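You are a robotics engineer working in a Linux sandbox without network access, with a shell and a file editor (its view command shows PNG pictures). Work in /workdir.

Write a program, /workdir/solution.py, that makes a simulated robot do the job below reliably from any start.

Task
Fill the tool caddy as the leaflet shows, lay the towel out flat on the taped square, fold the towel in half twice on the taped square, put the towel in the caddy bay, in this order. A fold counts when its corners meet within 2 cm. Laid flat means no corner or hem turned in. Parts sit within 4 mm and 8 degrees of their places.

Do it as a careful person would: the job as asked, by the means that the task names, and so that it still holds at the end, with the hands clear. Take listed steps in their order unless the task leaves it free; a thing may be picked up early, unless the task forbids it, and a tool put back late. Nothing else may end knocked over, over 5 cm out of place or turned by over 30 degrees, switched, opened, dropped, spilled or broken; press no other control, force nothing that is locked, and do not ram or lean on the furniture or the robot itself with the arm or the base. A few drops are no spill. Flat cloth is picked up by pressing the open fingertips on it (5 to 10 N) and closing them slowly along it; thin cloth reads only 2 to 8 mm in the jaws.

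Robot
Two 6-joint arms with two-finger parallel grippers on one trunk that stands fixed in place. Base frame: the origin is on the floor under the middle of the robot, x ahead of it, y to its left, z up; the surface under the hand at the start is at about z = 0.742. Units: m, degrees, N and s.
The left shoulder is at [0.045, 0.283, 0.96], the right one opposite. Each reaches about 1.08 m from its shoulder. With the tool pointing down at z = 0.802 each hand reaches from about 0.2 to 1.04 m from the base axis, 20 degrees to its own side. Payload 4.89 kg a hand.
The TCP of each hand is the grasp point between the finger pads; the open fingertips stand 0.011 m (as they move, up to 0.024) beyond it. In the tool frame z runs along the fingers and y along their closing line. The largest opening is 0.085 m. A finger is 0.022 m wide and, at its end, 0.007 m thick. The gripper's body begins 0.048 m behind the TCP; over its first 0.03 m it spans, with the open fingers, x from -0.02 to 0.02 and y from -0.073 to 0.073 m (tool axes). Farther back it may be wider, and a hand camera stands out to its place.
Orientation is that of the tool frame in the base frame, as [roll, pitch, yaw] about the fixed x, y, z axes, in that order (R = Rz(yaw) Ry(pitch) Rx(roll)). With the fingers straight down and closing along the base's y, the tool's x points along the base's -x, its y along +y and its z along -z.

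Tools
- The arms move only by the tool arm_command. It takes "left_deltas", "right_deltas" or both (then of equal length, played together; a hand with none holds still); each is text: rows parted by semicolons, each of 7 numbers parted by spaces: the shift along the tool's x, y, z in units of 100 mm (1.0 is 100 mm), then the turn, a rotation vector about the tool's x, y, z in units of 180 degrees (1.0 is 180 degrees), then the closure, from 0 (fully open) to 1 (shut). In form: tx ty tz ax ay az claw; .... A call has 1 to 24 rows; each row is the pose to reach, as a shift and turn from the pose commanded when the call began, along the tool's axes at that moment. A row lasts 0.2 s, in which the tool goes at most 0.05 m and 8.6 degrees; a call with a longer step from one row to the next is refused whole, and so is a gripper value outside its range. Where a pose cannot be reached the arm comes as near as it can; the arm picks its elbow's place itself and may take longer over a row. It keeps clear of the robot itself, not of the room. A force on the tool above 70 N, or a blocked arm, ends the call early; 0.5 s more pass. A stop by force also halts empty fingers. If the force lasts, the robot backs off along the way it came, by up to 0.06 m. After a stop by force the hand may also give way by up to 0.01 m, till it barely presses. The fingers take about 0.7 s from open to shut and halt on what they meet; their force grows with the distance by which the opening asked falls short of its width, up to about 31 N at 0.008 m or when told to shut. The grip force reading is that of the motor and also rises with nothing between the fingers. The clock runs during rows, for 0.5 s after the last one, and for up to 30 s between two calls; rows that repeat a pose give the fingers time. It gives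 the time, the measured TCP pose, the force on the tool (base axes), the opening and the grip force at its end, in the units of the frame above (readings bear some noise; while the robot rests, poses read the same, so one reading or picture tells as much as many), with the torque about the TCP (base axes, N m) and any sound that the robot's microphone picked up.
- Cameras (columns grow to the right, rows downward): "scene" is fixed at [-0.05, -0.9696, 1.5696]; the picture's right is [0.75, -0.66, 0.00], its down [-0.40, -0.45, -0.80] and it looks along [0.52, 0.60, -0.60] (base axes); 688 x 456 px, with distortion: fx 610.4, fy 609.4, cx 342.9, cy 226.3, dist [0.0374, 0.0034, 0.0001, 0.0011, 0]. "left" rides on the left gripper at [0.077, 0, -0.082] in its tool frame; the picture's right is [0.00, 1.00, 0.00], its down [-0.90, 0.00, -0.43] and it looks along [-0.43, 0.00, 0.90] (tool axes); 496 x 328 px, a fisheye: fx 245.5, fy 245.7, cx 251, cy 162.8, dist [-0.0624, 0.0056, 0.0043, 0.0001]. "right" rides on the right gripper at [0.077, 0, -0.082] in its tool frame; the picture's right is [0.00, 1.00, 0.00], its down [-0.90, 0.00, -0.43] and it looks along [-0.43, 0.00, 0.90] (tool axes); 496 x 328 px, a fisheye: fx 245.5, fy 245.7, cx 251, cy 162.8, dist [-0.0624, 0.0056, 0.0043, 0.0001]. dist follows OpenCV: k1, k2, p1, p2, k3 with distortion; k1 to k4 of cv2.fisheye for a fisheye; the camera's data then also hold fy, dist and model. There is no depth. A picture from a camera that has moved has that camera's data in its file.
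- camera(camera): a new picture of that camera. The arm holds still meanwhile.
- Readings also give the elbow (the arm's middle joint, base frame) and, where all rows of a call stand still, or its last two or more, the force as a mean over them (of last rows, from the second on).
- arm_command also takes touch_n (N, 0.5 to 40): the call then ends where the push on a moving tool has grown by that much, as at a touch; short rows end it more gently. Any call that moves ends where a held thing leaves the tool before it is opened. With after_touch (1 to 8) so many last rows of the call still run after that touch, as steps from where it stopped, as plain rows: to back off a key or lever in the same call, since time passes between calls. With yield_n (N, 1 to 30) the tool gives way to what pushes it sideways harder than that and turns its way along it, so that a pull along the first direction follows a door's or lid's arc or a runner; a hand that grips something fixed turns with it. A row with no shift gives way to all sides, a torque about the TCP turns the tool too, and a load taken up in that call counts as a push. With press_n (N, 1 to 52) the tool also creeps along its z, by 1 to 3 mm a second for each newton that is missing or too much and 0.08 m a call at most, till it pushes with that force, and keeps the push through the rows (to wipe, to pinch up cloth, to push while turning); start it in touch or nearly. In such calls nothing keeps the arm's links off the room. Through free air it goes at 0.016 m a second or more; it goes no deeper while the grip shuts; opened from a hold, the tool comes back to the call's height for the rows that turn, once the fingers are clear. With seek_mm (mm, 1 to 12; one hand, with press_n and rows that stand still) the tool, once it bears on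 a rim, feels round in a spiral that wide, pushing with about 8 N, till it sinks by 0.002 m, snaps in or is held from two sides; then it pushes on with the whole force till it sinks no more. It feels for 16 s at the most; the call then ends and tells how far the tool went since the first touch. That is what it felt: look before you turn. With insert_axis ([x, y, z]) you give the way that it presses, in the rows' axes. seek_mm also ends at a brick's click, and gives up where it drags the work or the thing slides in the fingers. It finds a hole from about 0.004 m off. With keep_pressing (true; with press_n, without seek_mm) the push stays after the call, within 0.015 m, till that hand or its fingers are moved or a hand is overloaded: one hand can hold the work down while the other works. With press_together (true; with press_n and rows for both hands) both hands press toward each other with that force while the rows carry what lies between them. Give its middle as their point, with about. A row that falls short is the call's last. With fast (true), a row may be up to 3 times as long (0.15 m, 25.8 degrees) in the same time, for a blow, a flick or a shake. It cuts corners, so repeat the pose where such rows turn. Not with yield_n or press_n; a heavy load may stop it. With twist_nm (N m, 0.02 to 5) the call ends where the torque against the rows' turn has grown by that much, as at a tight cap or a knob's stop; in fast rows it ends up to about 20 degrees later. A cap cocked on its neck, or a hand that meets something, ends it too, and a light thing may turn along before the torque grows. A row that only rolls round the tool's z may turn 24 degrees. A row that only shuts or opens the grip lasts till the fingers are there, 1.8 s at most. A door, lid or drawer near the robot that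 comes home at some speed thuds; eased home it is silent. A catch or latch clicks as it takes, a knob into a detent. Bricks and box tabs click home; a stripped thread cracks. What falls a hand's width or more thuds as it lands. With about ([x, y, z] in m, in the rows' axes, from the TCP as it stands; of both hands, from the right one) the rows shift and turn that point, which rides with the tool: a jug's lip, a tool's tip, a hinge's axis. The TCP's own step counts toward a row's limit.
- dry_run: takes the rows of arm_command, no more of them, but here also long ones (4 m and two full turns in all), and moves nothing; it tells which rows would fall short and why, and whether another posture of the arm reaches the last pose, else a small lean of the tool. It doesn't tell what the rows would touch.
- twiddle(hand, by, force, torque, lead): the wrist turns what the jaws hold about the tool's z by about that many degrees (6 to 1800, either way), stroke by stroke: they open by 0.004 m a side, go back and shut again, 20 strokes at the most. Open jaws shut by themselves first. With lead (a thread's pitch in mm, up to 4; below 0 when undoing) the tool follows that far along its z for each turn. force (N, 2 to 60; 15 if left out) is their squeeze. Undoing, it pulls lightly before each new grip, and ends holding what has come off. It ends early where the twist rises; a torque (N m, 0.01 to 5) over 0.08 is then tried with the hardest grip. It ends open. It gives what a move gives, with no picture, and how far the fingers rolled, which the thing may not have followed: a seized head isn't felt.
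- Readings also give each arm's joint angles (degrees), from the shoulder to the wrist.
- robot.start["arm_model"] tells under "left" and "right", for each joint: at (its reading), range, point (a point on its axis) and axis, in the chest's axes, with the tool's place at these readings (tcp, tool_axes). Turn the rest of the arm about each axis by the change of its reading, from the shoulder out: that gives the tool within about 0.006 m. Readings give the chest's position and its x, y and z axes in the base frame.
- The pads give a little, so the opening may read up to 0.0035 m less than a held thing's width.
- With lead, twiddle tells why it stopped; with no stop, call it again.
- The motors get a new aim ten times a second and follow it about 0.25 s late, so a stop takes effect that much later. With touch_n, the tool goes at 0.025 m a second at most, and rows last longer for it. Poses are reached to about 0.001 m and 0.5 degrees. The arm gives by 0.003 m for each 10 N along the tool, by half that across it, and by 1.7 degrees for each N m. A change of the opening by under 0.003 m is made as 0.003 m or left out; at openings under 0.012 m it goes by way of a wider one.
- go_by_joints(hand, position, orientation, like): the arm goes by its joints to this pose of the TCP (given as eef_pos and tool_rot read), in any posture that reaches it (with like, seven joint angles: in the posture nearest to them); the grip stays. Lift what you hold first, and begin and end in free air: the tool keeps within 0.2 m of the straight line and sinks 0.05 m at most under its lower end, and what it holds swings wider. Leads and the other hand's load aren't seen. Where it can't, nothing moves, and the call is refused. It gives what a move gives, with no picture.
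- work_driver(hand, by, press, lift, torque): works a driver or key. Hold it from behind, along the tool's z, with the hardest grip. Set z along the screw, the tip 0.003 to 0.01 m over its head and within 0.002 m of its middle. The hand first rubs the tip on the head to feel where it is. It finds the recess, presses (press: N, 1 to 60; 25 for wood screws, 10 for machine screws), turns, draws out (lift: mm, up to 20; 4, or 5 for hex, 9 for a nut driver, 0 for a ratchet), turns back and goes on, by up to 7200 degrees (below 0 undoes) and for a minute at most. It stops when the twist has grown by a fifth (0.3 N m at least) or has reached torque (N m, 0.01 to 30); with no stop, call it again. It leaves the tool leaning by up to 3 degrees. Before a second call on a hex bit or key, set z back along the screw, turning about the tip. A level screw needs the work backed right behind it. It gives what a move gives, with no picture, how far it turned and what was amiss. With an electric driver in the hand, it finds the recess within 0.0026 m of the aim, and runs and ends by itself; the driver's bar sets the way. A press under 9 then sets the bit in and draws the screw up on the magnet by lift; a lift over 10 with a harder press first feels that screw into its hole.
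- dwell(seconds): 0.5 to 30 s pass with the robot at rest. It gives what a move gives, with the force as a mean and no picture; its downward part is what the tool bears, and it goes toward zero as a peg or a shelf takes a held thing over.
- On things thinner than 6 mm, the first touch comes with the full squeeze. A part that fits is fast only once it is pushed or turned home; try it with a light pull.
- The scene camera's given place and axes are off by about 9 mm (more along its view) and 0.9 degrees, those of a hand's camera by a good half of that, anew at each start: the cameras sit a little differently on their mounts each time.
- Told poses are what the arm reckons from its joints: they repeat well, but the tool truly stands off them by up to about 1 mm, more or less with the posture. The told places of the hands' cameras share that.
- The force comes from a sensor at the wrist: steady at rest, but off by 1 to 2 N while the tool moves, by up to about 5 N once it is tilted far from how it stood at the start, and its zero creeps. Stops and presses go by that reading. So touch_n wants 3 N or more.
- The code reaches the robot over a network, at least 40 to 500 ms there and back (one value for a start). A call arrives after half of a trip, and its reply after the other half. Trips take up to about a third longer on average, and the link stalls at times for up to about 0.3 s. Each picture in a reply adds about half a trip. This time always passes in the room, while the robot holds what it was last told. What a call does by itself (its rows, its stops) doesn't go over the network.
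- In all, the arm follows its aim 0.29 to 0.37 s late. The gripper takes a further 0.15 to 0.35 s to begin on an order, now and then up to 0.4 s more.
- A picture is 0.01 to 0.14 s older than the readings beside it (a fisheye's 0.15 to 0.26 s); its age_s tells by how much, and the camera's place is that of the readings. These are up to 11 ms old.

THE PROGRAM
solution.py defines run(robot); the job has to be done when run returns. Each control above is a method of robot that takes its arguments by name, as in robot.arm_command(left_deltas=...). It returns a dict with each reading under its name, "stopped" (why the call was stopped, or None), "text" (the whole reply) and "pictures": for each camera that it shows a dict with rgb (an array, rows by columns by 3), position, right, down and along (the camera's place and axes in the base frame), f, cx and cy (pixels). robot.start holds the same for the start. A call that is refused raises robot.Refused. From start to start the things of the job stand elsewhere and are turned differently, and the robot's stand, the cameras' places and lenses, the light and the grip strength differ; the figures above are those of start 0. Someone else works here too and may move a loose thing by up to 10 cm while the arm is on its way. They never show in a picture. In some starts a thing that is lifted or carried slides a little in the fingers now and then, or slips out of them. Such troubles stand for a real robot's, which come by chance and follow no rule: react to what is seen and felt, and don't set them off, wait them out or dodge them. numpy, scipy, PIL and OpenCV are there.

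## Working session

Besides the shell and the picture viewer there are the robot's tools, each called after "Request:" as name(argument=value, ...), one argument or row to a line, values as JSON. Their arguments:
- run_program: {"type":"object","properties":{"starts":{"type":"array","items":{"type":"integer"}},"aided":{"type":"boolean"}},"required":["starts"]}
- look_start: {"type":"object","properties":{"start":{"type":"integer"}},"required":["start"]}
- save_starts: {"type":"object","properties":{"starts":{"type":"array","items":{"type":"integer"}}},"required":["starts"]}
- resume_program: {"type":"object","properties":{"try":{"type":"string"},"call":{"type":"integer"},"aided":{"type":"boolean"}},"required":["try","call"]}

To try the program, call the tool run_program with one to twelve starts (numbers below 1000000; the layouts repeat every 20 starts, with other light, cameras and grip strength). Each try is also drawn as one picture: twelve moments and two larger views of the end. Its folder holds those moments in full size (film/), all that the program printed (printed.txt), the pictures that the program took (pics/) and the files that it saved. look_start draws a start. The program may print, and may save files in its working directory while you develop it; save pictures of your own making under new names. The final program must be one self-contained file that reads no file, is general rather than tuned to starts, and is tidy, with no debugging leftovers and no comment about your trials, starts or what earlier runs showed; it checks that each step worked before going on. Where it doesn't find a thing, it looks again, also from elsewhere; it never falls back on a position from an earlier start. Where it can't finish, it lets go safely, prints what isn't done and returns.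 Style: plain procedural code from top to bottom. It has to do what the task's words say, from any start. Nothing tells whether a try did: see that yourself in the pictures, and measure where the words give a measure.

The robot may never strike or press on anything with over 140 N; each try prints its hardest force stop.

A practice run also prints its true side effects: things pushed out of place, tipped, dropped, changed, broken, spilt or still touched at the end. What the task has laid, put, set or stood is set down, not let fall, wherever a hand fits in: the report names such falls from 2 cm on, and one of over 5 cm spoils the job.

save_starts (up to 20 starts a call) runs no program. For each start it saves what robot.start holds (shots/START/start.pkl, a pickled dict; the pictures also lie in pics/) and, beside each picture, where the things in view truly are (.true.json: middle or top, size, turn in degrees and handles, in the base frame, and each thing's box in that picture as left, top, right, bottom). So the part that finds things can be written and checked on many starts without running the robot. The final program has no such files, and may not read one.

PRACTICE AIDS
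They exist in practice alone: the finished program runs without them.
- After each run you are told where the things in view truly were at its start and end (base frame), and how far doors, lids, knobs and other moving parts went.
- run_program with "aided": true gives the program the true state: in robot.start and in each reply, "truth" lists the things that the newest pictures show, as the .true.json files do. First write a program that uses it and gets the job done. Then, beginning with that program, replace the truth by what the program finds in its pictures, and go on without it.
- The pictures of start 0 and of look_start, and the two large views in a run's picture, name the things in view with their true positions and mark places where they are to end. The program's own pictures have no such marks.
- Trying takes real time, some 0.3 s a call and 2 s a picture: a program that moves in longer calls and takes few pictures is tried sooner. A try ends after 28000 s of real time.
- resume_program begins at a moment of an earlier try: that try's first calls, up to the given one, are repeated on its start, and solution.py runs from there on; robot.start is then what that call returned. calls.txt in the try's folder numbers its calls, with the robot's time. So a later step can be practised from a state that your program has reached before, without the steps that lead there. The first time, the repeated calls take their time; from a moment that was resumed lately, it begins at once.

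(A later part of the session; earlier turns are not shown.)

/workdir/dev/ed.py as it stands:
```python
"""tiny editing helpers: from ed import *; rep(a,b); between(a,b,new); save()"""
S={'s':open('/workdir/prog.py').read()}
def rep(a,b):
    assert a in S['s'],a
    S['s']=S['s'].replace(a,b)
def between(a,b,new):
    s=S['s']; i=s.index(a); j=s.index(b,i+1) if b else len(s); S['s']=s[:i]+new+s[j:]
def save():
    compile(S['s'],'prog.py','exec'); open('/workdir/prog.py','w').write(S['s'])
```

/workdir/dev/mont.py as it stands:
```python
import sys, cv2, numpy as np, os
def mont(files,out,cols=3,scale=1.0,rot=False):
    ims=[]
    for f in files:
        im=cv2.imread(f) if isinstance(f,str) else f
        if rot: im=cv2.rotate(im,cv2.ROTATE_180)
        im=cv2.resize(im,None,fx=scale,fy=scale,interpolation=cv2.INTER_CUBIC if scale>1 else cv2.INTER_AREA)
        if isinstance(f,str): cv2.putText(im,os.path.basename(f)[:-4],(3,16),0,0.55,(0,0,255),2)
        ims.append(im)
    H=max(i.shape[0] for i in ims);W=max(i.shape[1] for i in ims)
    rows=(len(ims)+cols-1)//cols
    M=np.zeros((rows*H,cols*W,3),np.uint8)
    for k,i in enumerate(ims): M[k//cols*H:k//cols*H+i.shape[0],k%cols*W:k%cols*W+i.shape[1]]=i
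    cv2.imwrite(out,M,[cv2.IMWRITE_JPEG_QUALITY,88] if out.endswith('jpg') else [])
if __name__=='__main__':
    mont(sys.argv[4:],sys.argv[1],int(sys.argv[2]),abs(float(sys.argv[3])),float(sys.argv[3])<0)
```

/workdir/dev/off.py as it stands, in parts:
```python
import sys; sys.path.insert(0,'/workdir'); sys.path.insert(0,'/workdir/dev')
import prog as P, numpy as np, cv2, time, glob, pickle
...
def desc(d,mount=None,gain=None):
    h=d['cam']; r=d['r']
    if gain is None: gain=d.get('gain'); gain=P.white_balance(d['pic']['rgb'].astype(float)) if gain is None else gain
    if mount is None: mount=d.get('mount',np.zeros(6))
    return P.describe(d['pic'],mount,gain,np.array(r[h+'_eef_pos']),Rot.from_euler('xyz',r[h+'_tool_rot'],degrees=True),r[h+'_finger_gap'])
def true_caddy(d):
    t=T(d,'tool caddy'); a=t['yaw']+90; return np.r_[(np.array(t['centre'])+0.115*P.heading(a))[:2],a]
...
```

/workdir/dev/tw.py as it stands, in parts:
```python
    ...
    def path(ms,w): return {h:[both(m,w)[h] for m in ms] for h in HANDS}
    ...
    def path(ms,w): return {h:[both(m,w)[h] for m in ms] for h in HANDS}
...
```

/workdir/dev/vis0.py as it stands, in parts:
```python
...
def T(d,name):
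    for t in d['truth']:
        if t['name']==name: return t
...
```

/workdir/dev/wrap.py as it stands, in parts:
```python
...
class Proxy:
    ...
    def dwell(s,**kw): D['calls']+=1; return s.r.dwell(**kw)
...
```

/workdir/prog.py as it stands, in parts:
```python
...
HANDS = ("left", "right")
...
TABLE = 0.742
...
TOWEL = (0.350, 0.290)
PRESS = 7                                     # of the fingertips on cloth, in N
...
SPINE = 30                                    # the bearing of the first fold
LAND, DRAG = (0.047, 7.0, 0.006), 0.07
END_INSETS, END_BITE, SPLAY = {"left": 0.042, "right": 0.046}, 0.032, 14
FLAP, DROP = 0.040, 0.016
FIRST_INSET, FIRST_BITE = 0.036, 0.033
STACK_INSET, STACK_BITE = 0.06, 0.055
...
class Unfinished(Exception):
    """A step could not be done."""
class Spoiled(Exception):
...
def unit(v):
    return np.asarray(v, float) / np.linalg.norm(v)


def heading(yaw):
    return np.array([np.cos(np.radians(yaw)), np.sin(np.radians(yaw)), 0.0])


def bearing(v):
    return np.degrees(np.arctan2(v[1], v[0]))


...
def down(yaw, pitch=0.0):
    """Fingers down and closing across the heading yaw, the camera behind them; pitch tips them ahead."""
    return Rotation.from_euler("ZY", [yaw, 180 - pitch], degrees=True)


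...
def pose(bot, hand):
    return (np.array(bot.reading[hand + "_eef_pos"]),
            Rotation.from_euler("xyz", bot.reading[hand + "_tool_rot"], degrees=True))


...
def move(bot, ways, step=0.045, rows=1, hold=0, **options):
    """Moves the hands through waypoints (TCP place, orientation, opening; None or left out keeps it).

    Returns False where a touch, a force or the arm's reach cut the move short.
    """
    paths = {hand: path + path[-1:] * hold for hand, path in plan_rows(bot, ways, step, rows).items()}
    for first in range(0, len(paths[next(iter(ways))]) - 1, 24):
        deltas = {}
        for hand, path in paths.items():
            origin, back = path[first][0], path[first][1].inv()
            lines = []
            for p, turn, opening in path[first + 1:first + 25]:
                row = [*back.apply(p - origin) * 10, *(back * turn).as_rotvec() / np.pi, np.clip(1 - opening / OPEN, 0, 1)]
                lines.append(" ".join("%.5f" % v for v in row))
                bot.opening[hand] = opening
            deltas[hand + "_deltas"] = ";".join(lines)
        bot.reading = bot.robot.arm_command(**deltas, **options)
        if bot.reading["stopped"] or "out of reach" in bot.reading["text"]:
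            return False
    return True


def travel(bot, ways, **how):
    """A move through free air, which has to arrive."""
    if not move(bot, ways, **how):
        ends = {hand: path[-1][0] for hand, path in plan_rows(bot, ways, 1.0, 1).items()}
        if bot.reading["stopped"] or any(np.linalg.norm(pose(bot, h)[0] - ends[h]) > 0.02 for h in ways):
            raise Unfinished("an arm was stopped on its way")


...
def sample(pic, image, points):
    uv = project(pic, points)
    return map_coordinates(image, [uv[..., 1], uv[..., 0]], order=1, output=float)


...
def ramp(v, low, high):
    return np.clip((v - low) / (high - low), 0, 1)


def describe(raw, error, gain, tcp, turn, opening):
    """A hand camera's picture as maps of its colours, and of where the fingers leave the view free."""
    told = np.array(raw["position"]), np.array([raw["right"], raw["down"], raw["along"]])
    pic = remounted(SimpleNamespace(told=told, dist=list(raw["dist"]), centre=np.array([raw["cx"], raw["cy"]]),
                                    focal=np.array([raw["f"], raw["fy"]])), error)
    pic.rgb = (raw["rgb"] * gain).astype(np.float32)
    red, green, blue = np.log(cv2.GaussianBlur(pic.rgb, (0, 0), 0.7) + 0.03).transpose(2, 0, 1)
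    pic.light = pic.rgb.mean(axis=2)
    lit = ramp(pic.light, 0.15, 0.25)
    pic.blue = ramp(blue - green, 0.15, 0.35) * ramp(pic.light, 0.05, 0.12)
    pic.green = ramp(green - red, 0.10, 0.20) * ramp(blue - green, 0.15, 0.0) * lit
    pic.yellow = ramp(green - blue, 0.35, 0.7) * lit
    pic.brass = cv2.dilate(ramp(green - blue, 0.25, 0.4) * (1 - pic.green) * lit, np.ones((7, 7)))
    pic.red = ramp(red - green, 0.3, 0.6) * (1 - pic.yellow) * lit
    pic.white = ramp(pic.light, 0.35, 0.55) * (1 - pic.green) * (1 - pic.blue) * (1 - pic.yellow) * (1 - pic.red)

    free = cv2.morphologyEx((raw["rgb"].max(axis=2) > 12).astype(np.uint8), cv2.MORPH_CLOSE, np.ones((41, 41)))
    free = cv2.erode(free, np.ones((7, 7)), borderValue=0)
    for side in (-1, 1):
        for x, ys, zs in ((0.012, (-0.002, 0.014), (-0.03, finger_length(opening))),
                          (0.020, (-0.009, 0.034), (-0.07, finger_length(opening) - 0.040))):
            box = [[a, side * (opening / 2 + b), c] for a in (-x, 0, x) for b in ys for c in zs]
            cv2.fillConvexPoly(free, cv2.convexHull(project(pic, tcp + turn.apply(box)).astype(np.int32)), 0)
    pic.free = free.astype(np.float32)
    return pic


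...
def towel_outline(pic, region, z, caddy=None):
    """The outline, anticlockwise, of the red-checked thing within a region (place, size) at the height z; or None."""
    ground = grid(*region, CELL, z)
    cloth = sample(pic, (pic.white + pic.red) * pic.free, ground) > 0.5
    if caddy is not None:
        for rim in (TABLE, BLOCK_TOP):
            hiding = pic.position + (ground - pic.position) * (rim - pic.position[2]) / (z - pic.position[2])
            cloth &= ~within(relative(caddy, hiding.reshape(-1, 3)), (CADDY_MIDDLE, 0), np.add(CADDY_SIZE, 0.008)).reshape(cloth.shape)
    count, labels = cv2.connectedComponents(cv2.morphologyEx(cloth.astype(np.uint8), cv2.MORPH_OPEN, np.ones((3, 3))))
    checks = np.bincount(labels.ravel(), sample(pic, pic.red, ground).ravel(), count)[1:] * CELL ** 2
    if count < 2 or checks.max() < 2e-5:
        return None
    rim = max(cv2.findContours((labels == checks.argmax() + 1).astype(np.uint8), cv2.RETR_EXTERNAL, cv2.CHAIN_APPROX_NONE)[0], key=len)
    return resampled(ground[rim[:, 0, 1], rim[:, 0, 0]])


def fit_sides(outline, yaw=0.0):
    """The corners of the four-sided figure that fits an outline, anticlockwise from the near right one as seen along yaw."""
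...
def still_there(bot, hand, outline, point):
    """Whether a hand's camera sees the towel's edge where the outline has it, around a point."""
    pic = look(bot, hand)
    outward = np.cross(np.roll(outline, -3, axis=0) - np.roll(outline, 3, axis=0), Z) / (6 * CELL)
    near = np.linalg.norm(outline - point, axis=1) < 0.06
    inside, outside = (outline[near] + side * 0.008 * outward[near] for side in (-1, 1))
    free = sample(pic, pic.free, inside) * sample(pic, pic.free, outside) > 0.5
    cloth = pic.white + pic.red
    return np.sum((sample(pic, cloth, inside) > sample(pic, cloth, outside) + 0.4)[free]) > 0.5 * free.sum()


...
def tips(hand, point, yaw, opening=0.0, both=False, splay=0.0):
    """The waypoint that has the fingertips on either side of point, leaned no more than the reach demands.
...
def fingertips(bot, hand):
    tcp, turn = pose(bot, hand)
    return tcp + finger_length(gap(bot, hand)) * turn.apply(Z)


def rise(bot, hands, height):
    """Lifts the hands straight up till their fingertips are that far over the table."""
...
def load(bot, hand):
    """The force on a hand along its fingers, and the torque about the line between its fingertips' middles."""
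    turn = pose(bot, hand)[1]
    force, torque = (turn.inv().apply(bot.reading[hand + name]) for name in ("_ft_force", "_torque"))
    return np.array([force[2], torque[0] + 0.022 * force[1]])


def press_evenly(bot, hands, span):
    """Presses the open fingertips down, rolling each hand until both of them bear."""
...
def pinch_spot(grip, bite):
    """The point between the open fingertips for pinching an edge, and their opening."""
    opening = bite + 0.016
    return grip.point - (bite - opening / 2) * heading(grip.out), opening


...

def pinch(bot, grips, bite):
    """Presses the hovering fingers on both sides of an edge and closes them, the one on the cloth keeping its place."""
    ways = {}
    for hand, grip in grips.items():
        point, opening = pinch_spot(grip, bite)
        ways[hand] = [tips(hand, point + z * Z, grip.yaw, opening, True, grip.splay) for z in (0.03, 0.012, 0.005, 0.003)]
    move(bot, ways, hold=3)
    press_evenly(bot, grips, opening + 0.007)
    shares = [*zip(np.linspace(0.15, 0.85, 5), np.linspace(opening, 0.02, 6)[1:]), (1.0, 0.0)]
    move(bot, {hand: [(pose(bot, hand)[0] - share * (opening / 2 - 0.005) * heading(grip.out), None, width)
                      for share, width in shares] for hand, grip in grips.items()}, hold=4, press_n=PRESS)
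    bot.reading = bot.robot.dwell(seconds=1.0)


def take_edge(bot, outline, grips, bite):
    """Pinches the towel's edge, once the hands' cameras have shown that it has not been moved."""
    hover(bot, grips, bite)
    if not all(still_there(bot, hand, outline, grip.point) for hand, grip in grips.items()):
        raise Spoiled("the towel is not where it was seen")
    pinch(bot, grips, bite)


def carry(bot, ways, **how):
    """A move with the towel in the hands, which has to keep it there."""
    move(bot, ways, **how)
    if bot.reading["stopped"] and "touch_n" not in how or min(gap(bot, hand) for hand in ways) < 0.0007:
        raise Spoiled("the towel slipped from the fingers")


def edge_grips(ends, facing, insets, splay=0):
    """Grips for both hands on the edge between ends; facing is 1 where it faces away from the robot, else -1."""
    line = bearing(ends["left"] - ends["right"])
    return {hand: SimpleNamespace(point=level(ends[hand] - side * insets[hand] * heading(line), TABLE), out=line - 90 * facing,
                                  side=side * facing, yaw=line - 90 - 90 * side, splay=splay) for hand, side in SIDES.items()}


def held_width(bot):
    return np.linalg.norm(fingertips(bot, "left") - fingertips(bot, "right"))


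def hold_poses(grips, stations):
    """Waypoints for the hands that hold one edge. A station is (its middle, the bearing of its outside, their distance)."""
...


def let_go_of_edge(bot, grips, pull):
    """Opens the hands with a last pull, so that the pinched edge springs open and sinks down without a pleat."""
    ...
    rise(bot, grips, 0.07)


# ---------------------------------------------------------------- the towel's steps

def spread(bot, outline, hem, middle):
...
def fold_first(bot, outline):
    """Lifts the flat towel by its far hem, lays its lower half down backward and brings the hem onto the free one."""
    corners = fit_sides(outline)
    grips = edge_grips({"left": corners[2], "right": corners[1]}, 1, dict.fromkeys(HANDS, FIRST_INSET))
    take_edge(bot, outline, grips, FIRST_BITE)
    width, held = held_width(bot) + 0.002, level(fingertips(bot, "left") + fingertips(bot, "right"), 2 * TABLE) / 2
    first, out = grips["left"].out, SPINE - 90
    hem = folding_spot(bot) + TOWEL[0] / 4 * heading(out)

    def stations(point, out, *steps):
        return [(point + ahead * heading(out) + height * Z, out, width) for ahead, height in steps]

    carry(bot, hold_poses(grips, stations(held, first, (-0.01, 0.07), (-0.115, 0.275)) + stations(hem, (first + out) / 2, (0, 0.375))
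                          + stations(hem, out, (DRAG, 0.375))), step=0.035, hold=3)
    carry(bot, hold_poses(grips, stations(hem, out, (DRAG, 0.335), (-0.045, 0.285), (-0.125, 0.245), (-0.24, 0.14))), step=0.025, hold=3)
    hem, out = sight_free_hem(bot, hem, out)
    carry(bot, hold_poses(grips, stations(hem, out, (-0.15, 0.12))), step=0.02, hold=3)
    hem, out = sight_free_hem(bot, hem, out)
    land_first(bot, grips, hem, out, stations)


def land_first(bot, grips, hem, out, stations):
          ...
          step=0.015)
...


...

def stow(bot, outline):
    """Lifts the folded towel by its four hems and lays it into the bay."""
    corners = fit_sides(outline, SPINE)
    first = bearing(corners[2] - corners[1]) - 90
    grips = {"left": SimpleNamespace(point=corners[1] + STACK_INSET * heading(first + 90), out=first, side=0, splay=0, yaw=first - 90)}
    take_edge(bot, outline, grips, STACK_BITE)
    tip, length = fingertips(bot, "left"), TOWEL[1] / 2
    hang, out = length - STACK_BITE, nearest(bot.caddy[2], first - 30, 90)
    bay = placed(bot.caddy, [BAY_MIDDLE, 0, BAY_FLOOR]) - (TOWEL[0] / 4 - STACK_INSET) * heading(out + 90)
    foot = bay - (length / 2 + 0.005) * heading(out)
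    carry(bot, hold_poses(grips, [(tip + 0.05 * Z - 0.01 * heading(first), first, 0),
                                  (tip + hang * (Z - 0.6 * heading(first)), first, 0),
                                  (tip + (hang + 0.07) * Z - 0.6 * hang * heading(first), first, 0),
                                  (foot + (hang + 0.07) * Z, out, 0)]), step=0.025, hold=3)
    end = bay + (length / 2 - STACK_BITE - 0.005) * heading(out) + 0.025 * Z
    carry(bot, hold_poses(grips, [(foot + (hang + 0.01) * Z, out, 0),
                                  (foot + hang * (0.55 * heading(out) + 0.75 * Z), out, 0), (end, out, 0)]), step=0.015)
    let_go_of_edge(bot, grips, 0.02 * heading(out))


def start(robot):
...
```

View /workdir/v/a.png

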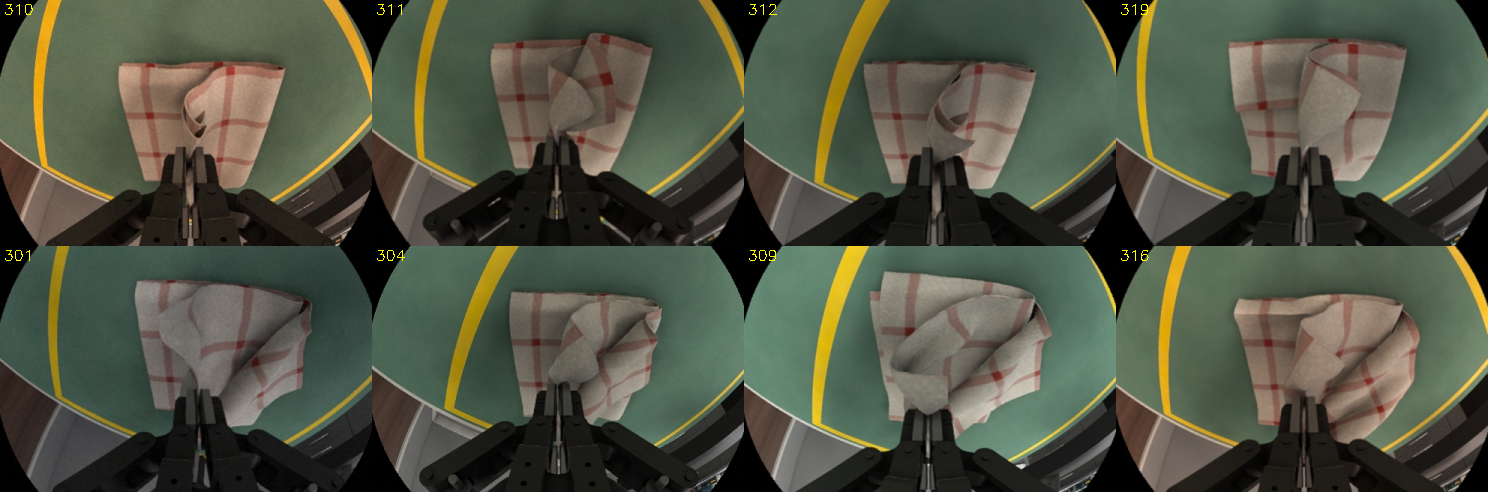

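```bash
cd /workdir && grep -n "move(bot" prog.py | grep -v "^[0-9]*: *move(bot" ; python3 - <<'EOF'
import sys; sys.path.insert(0,'/workdir/dev')
from ed import *
rep('''        if bot.reading["stopped"] or "out of reach" in bot.reading["text"]:
            return False
    return True
''','''        short = max(np.linalg.norm(pose(bot, hand)[0] - path[:first + 25][-1][0]) for hand, path in paths.items())
        if bot.reading["stopped"] or "out of reach" in bot.reading["text"] and short > 0.02:
            return False
    return True
''')
between('    if not move(bot, ways, **how):\n        ends','def hop','''    if not move(bot, ways, **how):
        raise Unfinished("an arm was stopped on its way")


''')
rep('''    pic.white = ramp(pic.light, 0.35, 0.55) * (1 - pic.green) * (1 - pic.blue) * (1 - pic.yellow) * (1 - pic.red)
''','''    pic.cloth = ramp(pic.light, 0.22, 0.32) * (1 - pic.green) * (1 - pic.blue) * (1 - pic.yellow)
    pic.white = ramp(pic.light, 0.35, 0.55) * pic.cloth * (1 - pic.red)
''')
between('def pinch(bot','def take_edge','''def pinch(bot, grips, bite):
    """Presses the hovering fingers on both sides of an edge and closes them.

    The finger on the cloth keeps its place, and the hand rolls so that the other one stays down on the table.
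    """
    ways = {}
    for hand, grip in grips.items():
        point, opening = pinch_spot(grip, bite)
        ways[hand] = [tips(hand, point + z * Z, grip.yaw, opening, True, grip.splay) for z in (0.03, 0.012, 0.005, 0.003)]
    move(bot, ways, hold=3)
    press_evenly(bot, grips, opening + 0.007)
    for hand, grip in grips.items():
        tcp, turn = pose(bot, hand)
        ways[hand] = []
        for share, width in [*zip(np.linspace(0.15, 0.85, 5), np.linspace(opening, 0.02, 6)[1:]), (1.0, 0.0)]:
            roll = turn.apply(Y)[2] * ((opening + 0.007) / (max(width, 0.02) + 0.007) - 1) * KEEP
            ways[hand].append((tcp - share * (opening / 2 - 0.005) * heading(grip.out), turn * Rotation.from_rotvec(roll * X), width))
    move(bot, ways, hold=4, press_n=PRESS)
    bot.reading = bot.robot.dwell(seconds=1.0)


''')
rep('''# ---------------------------------------------------------------- the towel's steps
''','''def pat(bot, grips, edge, out, width, ahead):
    """Pats the ridge that a pinch has left flat with the closed fingers, toward the edge, whose middle is given."""
    for back in PATS:
        move(bot, hold_poses(grips, [(edge - back * ahead + 0.05 * Z, out, width)]), step=0.025, hold=3)
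        move(bot, hold_poses(grips, [(edge + (0.003 - back) * ahead + 0.010 * Z, out, width)]), step=0.01, hold=2)
        move(bot, {hand: [(pose(bot, hand)[0] + 0.003 * ahead,)] for hand in grips}, rows=3, hold=3, press_n=PRESS)
        rise(bot, grips, 0.05)


# ---------------------------------------------------------------- the towel's steps
''')
between('    land_first(bot, grips, hem, out, stations)\n','def stow','''    way = (-0.105, 0.087), (-0.078, 0.05), (-FIRST_BITE - 0.013, 0.025)
    carry(bot, hold_poses(grips, stations(hem + SHIFT * heading(out + 90), out + 2.5, *way)), step=0.015)
    let_go_of_edge(bot, grips, 0.025 * heading(out))
    pat(bot, grips, hem + SHIFT * heading(out + 90), out, TOWEL[1] - 0.05, heading(out))


def fold_second(bot, outline):
    """Turns the near end of the once folded towel over onto its far end."""
    corners = fit_sides(outline, SPINE)
    grips = edge_grips({"left": corners[3], "right": corners[0]}, -1, END_INSETS, SPLAY)
    take_edge(bot, outline, grips, END_BITE)
    ahead = unit(corners[1] - corners[0])
    across, out = np.cross(Z, ahead), bearing(-ahead)
    aside = ((fingertips(bot, "left") + fingertips(bot, "right")) / 2 - corners[0]) @ across
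    radius = np.linalg.norm(corners[1] - corners[0]) / 2 - FLAP
    fold = (corners[0] + corners[1]) / 2 + aside * across
    arc = [fold - radius * np.cos(a) * ahead + max(0.9 * radius * np.sin(a), DROP) * Z - END_SHIFT * a / np.pi * across
           for a in np.radians(np.arange(20, 181, 20))]
    carry(bot, hold_poses(grips, [(point, out, held_width(bot)) for point in arc]), step=0.02, hold=1)
    move(bot, {hand: [(None, None, 0.04)] for hand in HANDS}, hold=3)
    sweep(bot, ahead)
    rise(bot, HANDS, 0.06)
    pat(bot, grips, corners[1] + 0.08 * across, out, 0.12, ahead)


def sweep(bot, ahead):
    move(bot, {hand: [(pose(bot, hand)[0] + 0.04 * ahead,)] for hand in HANDS}, step=0.01)


''')
rep('LAND, DRAG = (0.047, 7.0, 0.006), 0.07','SHIFT, END_SHIFT, DRAG, KEEP, PATS = 0.009, 0.005, 0.07, -1, (0.03, 0.016)')
rep('FIRST_INSET, FIRST_BITE = 0.036, 0.033','FIRST_INSET, FIRST_BITE = 0.038, 0.030')
rep('FLAP, DROP = 0.040, 0.016','FLAP, DROP = 0.043, 0.016')
rep('''    let_go_of_edge(bot, grips, 0.02 * heading(out))
''','''    let_go_of_edge(bot, grips, 0.02 * heading(out))
    pat(bot, grips, end - 0.025 * Z + (STACK_BITE + 0.01) * heading(out) - (STACK_INSET - 0.02) * heading(out + 90), out, 0, heading(out))
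''')
rep('sample(pic, (pic.white + pic.red) * pic.free, ground) > 0.5\n    if caddy','sample(pic, pic.cloth * pic.free, ground) > 0.5\n    if caddy')
rep('''    cloth = pic.white + pic.red
    return np.sum((sample(pic, cloth, inside) > sample(pic, cloth, outside) + 0.4)[free])''','''    return np.sum((sample(pic, pic.cloth, inside) > sample(pic, pic.cloth, outside) + 0.4)[free])''')
save()
import prog as P, numpy as np
from scipy.spatial.transform import Rotation as R
t=P.down(30)*R.from_euler('x',2,degrees=True); s=t.apply(P.Y)[2]
print(s,(t*R.from_rotvec(s*-1*P.X)).apply(P.Y)[2])
EOF
cat > dev/o12.py <<'EOF'
from off import *
from prog import *
import importlib.util
sp=importlib.util.spec_from_file_location('old',glob.glob('/workdir/runs/044_*/prog_used.py')[0]); O=importlib.util.module_from_spec(sp); sp.loader.exec_module(O)
out=[]
for f in sorted(glob.glob('/workdir/runs/04[34]*/p*left_*.pkl')):
    if not any(t in f for t in ('find_towel','once','twice')): continue
    d=pickle.load(open(f,'rb')); t=T(d,'towel'); p=desc(d); c=T(d,'tool caddy') and true_caddy(d)
    a,b=[M.towel_outline(p,((*t['centre'][:2],0),(0.7,0.7)),TABLE+0.002,c) for M in (P,O)]
    dist=np.linalg.norm(a[:,None]-b[None],axis=2).min(1); out.append((round(1000*dist.max()),round(1000*np.median(dist),1),f[-42:]))
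print(np.percentile([o[0] for o in out],[50,90]),np.median([o[1] for o in out]),sorted(out)[-5:])
EOF
cd dev; python3 o12.py
```

```text
154:def move(bot, ways, step=0.045, rows=1, hold=0, **options):
178:    if not move(bot, ways, **how):
515:    arrived = move(bot, {"right": way}, **how)
531:    if move(bot, {"right": [(grip, down(yaw))]}, touch_n=6):
570:        if move(bot, {"right": [(at_rim + 0.003 * Z, turn)]}, touch_n=4):
-0.03489949670250097 -0.0697494026718209
[2. 5.] 0.2 [(8, np.float64(0.3), 'runs/044_start319/p014_left_find_towel.pkl'), (8, np.float64(0.5), 'runs/044_start304/p013_left_find_towel.pkl'), (10, np.float64(0.6), 'runs/043_start284/p014_left_find_towel.pkl'), (13, np.float64(0.1), 'runs/044_start310/p013_left_find_towel.pkl'), (80, np.float64(0.7), 'runs/043_start290/p013_left_find_towel.pkl')]
```

```bash
cd /workdir; wc -l prog.py; sed -n 1,330p prog.py
```

```text
1078 prog.py
"""Fills the tool caddy, lays the towel flat, folds it twice and puts it in the caddy's bay."""
from itertools import permutations
from types import SimpleNamespace

import cv2
import numpy as np
from scipy.ndimage import gaussian_filter1d, map_coordinates, minimum_filter1d
from scipy.optimize import least_squares
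from scipy.spatial.transform import Rotation

# Lengths are in metres and angles in degrees. The place of a thing on the table is (x, y, yaw).
X, Y, Z = np.eye(3)
HANDS = ("left", "right")
SIDES = {"left": 1, "right": -1}
TABLE = 0.742
OPEN = 0.085
CAMERA = np.array([0.077, 0.0, -0.082])      # in the tool frame
TABLE_COLOUR = np.array([0.51, 0.685, 0.60])  # where white is (1, 1, 1)

# The caddy's frame lies in the middle of its block; the bay is at -x and the holes run along y.
BLOCK_TOP = 0.770
BLOCK_SIZE = (0.074, 0.244)
CADDY_MIDDLE, CADDY_SIZE = -0.115, (0.310, 0.250)
BAY_MIDDLE, BAY_SIZE, BAY_FLOOR = -0.152, (0.228, 0.242), 0.746
# The tray's frame lies in its middle; the parts stand along x.
TRAY_SIZE, TRAY_RIM, TRAY_FLOOR = (0.300, 0.085), 0.7545, 0.746
BOWL_RADIUS = 0.0238                          # inside the rim of the mortar and of the sieve
CARRY_HEIGHT = 0.865                          # of a carried part's foot: over the tallest standing part
CELL = 0.0015                                 # of the maps of the table on which the towel is traced
TOWEL = (0.350, 0.290)
PRESS = 7                                     # of the fingertips on cloth, in N
BITE = 0.033                                  # how far from its edge the towel is pinched
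INSET = 0.036                                 # and how far from the corner
SPINE = 30                                    # the bearing of the first fold
SHIFT, END_SHIFT, DRAG, KEEP, PATS = 0.009, 0.005, 0.07, -1, (0.03, 0.016)
END_INSETS, END_BITE, SPLAY = {"left": 0.042, "right": 0.046}, 0.032, 14
FLAP, DROP = 0.043, 0.016
FIRST_INSET, FIRST_BITE = 0.038, 0.030
STACK_INSET, STACK_BITE = 0.06, 0.055
SQUARE, TAPE = 0.458, 0.019                   # the taped square's outer side, and the tape's width

# In the leaflet's order. stand: x on the tray; hole, bore, floor: y, radius and bottom of its hole;
# grip: the TCP's height over its foot; width: what the jaws read; turn: the hand's yaw on the tray;
# colour: of a tall part's shaft (the two bowls have none).
PARTS = [SimpleNamespace(**dict(zip("name colour height stand hole bore floor grip width turn".split(), row))) for row in (
    ("mortar", None, 0.030, -0.113, 0.0894, 0.0247, 0.760, 0.036, 0.058, 0),
    ("sieve", None, 0.028, -0.040, 0.0218, 0.0228, 0.762, 0.037, 0.050, 0),
    ("pestle", "white", 0.074, 0.018, -0.0304, 0.0108, 0.748, 0.064, 0.014, 0),
    ("brush", "red", 0.102, 0.069, -0.0693, 0.0067, 0.748, 0.064, 0.012, 0),
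    ("spatula", "yellow", 0.112, 0.120, -0.1053, 0.0045, 0.748, 0.069, 0.008, 90))]


class Unfinished(Exception):
    """A step could not be done."""


class Spoiled(Exception):
    """The towel is not as the step needs it, and has to be looked at afresh."""


# ---------------------------------------------------------------- geometry

def unit(v):
    return np.asarray(v, float) / np.linalg.norm(v)


def heading(yaw):
    return np.array([np.cos(np.radians(yaw)), np.sin(np.radians(yaw)), 0.0])


def bearing(v):
    return np.degrees(np.arctan2(v[1], v[0]))


def nearest(angle, to, period=360):
    return (angle - to + period / 2) % period - period / 2 + to


def level(p, z):
    return np.array([p[0], p[1], z])


def placed(place, points):
    """Points given in the frame of a thing on the table, in the base frame."""
    return Rotation.from_euler("z", place[2], degrees=True).apply(points) + level(place, 0.0)


def relative(place, points):
    """Points in the base frame, in the frame of a thing on the table."""
    return Rotation.from_euler("z", -place[2], degrees=True).apply(points - level(place, 0.0))


def down(yaw, pitch=0.0):
    """Fingers down and closing across the heading yaw, the camera behind them; pitch tips them ahead."""
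    return Rotation.from_euler("ZY", [yaw, 180 - pitch], degrees=True)


def finger_length(gap):
    """How far the fingertips stand beyond the TCP."""
    return np.interp(gap, [0, 0.02, 0.035, 0.05, 0.06, 0.07, 0.085],
                     [0.024, 0.0238, 0.023, 0.0215, 0.0195, 0.017, 0.012])


def arm_stretch(hand, p, turn):
    """How far the wrist is from the shoulder, in the plane of the arm."""
    side = 1 if hand == "left" else -1
    axis = turn.apply(Z)
    wrist = p - 0.242 * axis - [0.06, 0.42 * side, 0.96]
    azimuth = bearing(wrist) + side * np.degrees(np.arcsin(min(1.0, 0.134 / np.hypot(*wrist[:2]))))
    normal = heading(azimuth + 90)
    wrist = wrist - 0.1 * unit(np.cross(axis, normal))
    return np.linalg.norm(wrist - normal * (wrist @ normal))


def leaned(hand, p, turn, limit=0.80):
    """The orientation turn, leaned away from the shoulder as far as it takes to reach p."""
    axis = unit(np.cross(p - [0.06, 0.42 if hand == "left" else -0.42, 0], Z))
    for angle in range(0, 60, 2):
        lean = Rotation.from_rotvec(axis * angle, degrees=True) * turn
        if arm_stretch(hand, p, lean) < limit:
            break
    return lean


# ---------------------------------------------------------------- moving

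def pose(bot, hand):
    return (np.array(bot.reading[hand + "_eef_pos"]),
            Rotation.from_euler("xyz", bot.reading[hand + "_tool_rot"], degrees=True))


def gap(bot, hand):
    return bot.reading[hand + "_finger_gap"]


def plan_rows(bot, ways, step, rows):
    """Cuts the ways of one or both hands into rows that pass their waypoints at the same moments."""
    paths = {hand: [(*pose(bot, hand), bot.opening[hand])] for hand in ways}
    for k in range(max(map(len, ways.values()))):
        legs, count = {}, rows
        for hand, way in ways.items():
            start = paths[hand][-1]
            given = (*way[min(k, len(way) - 1)], None, None, None)
            p, turn, opening = (old if new is None else new for old, new in zip(start, given))
            legs[hand] = start, p - start[0], (start[1].inv() * turn).as_rotvec(), opening - start[2]
            count = max(count, np.linalg.norm(legs[hand][1]) / step, np.degrees(np.linalg.norm(legs[hand][2])) / 8)
        count = int(np.ceil(count))
        for hand, ((p, turn, opening), shift, spin, widen) in legs.items():
            paths[hand] += [(p + f * shift, turn * Rotation.from_rotvec(f * spin), opening + f * widen)
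                            for f in np.arange(1, count + 1) / count]
    return paths


def move(bot, ways, step=0.045, rows=1, hold=0, **options):
    """Moves the hands through waypoints (TCP place, orientation, opening; None or left out keeps it).

    Returns False where a touch, a force or the arm's reach cut the move short.
    """
    paths = {hand: path + path[-1:] * hold for hand, path in plan_rows(bot, ways, step, rows).items()}
    for first in range(0, len(paths[next(iter(ways))]) - 1, 24):
        deltas = {}
        for hand, path in paths.items():
            origin, back = path[first][0], path[first][1].inv()
            lines = []
            for p, turn, opening in path[first + 1:first + 25]:
                row = [*back.apply(p - origin) * 10, *(back * turn).as_rotvec() / np.pi, np.clip(1 - opening / OPEN, 0, 1)]
                lines.append(" ".join("%.5f" % v for v in row))
                bot.opening[hand] = opening
            deltas[hand + "_deltas"] = ";".join(lines)
        bot.reading = bot.robot.arm_command(**deltas, **options)
        short = max(np.linalg.norm(pose(bot, hand)[0] - path[:first + 25][-1][0]) for hand, path in paths.items())
        if bot.reading["stopped"] or "out of reach" in bot.reading["text"] and short > 0.02:
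            return False
    return True


def travel(bot, ways, **how):
    """A move through free air, which has to arrive."""
    if not move(bot, ways, **how):
        raise Unfinished("an arm was stopped on its way")


def hop(bot, hand, p, turn, opening=None, height=0.90):
    """Goes to a pose, staying over height on the way."""
    here, held = pose(bot, hand)
    way = [(p, turn, opening)]
    if p[2] < height:
        way.insert(0, (level(p, height), leaned(hand, level(p, height), turn), opening))
    if here[2] < height - 0.002:
        way.insert(0, (level(here, height), leaned(hand, level(here, height), held)))
    travel(bot, {hand: way})


# ---------------------------------------------------------------- seeing

def project(pic, points):
    """Pixel coordinates (column, row) of points in the base frame."""
    q = (points - pic.position) @ pic.axes.T
    r = np.hypot(q[..., 0], q[..., 1]) + 1e-12
    angle = np.arctan2(r, q[..., 2])
    scale = angle * np.polyval([*pic.dist[::-1], 1.0], np.minimum(angle, 1.4) ** 2) / r
    return pic.centre + pic.focal * scale[..., None] * q[..., :2]


def sample(pic, image, points):
    uv = project(pic, points)
    return map_coordinates(image, [uv[..., 1], uv[..., 0]], order=1, output=float)


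def remounted(pic, error):
    """The picture with its camera shifted (error[:3]) and turned (error[3:], radians) in its own axes."""
    position, axes = pic.told
    return SimpleNamespace(**{**vars(pic), "position": position + error[:3] @ axes,
                              "axes": Rotation.from_rotvec(error[3:]).as_matrix().T @ axes})


def white_balance(rgb):
    """The gains that give the green table top its known colour."""
    pixels = rgb.reshape(-1, 3)
    pixels = pixels[(pixels[:, 1] > 35) & (pixels[:, 1] > pixels[:, 2]) & (pixels[:, 1] < 240)]
    greenness = np.log(pixels[:, 1] / (pixels[:, 0] + 1))
    return TABLE_COLOUR / np.median(pixels[greenness > np.percentile(greenness, 92) - 0.08], axis=0)


def ramp(v, low, high):
    return np.clip((v - low) / (high - low), 0, 1)


def describe(raw, error, gain, tcp, turn, opening):
    """A hand camera's picture as maps of its colours, and of where the fingers leave the view free."""
    told = np.array(raw["position"]), np.array([raw["right"], raw["down"], raw["along"]])
    pic = remounted(SimpleNamespace(told=told, dist=list(raw["dist"]), centre=np.array([raw["cx"], raw["cy"]]),
                                    focal=np.array([raw["f"], raw["fy"]])), error)
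    pic.rgb = (raw["rgb"] * gain).astype(np.float32)
    red, green, blue = np.log(cv2.GaussianBlur(pic.rgb, (0, 0), 0.7) + 0.03).transpose(2, 0, 1)
    pic.light = pic.rgb.mean(axis=2)
    lit = ramp(pic.light, 0.15, 0.25)
    pic.blue = ramp(blue - green, 0.15, 0.35) * ramp(pic.light, 0.05, 0.12)
    pic.green = ramp(green - red, 0.10, 0.20) * ramp(blue - green, 0.15, 0.0) * lit
    pic.yellow = ramp(green - blue, 0.35, 0.7) * lit
    pic.brass = cv2.dilate(ramp(green - blue, 0.25, 0.4) * (1 - pic.green) * lit, np.ones((7, 7)))
    pic.red = ramp(red - green, 0.3, 0.6) * (1 - pic.yellow) * lit
    pic.cloth = ramp(pic.light, 0.22, 0.32) * (1 - pic.green) * (1 - pic.blue) * (1 - pic.yellow)
    pic.white = ramp(pic.light, 0.35, 0.55) * pic.cloth * (1 - pic.red)

    free = cv2.morphologyEx((raw["rgb"].max(axis=2) > 12).astype(np.uint8), cv2.MORPH_CLOSE, np.ones((41, 41)))
    free = cv2.erode(free, np.ones((7, 7)), borderValue=0)
    for side in (-1, 1):
        for x, ys, zs in ((0.012, (-0.002, 0.014), (-0.03, finger_length(opening))),
                          (0.020, (-0.009, 0.034), (-0.07, finger_length(opening) - 0.040))):
            box = [[a, side * (opening / 2 + b), c] for a in (-x, 0, x) for b in ys for c in zs]
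            cv2.fillConvexPoly(free, cv2.convexHull(project(pic, tcp + turn.apply(box)).astype(np.int32)), 0)
    pic.free = free.astype(np.float32)
    return pic


def look(bot, hand):
    raw = bot.robot.camera(camera=hand)["pictures"][hand]
    if hand not in bot.gain:
        bot.gain[hand] = white_balance(raw["rgb"].astype(float))
    return describe(raw, bot.mount[hand], bot.gain[hand], *pose(bot, hand), gap(bot, hand))


def look_from(bot, hand, eye, yaw, pitch=0.0, opening=None):
    """Takes the camera to the point eye and takes a picture."""
    turn = down(yaw, pitch)
    turn = leaned(hand, eye - turn.apply(CAMERA), turn)
    hop(bot, hand, eye - turn.apply(CAMERA), turn, opening)
    return look(bot, hand)


def grid(place, size, cell, z):
    """Points on a level rectangle about a place; the first index runs along its x."""
    xs, ys = (cell * np.arange(-int(s / 2 / cell), int(s / 2 / cell) + 1) for s in size)
    x, y = np.meshgrid(xs, ys, indexing="ij")
    return level(place, z) + x[..., None] * heading(place[2]) + y[..., None] * heading(place[2] + 90)


def within(points, middle, size):
    return (abs(points[..., 0] - middle[0]) < size[0] / 2) & (abs(points[..., 1] - middle[1]) < size[1] / 2)


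def match(pic, pattern, around, span, yaws, z, cell):
    """The place within span of around where a pattern fits best, and its score (1 at best).

    pattern(points) gives (colour, region, weight) triples for points in the thing's own frame.
    """
    extent = 0.0
    probe = grid((0, 0, 0), (1.0, 1.0), 0.01, 0.0)
    for _, region, _ in pattern(probe):
        extent = max(extent, 2 * np.linalg.norm(probe[region], axis=1).max() + 0.02)
    ground = grid((*around[:2], 0), (2 * span + extent,) * 2, cell, z)
    free = sample(pic, pic.free, ground).astype(np.float32)
    maps = {colour: sample(pic, getattr(pic, colour), ground).astype(np.float32) * free for colour, _, _ in pattern(probe)}
    best = (-np.inf, None)
    for yaw in yaws:
        own, score = grid((0, 0, -yaw), (extent, extent), cell, 0.0), 0.0
        for colour, region, weight in pattern(own):
            kernel = (region / region.sum()).astype(np.float32)
            seen = cv2.matchTemplate(free, kernel, cv2.TM_CCORR)
            score += weight * 1.1 * cv2.matchTemplate(maps[colour], kernel, cv2.TM_CCORR) / (seen + 0.1)
        i, j = np.unravel_index(score.argmax(), score.shape)
        if score[i, j] > best[0]:
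            best = (score[i, j], np.array([*ground[i + len(own) // 2, j + len(own) // 2, :2], yaw]))
    return best[1], best[0]


def circle(radius, z, count=48):
    normals = np.array([heading(a) for a in np.arange(count) * 360 / count])
    return normals * radius + z * Z, normals


def rectangle(size, z, spacing=0.004, corner=0.01):
    points, normals = [], []
    for axis, other in ((0, 1), (1, 0)):
        along = np.arange(corner - size[other] / 2, size[other] / 2 - corner, spacing)
        for side in (-1, 1):
            normal = side * np.eye(3)[axis]
            points += [normal * size[axis] / 2 + t * np.eye(3)[other] + z * Z for t in along]
            normals += [normal] * len(along)
    return np.array(points), np.array(normals)


def fit_outline(pic, image, outline, place, reaches):
    """Snaps an outline (points, normals) onto the edges where the image rises along the normals.

    Gives the place, how far the outline had to swell, the edge points seen and which of them agree.
    """
    place, swell = np.array(place, float), 0.0
    for reach in reaches:
```

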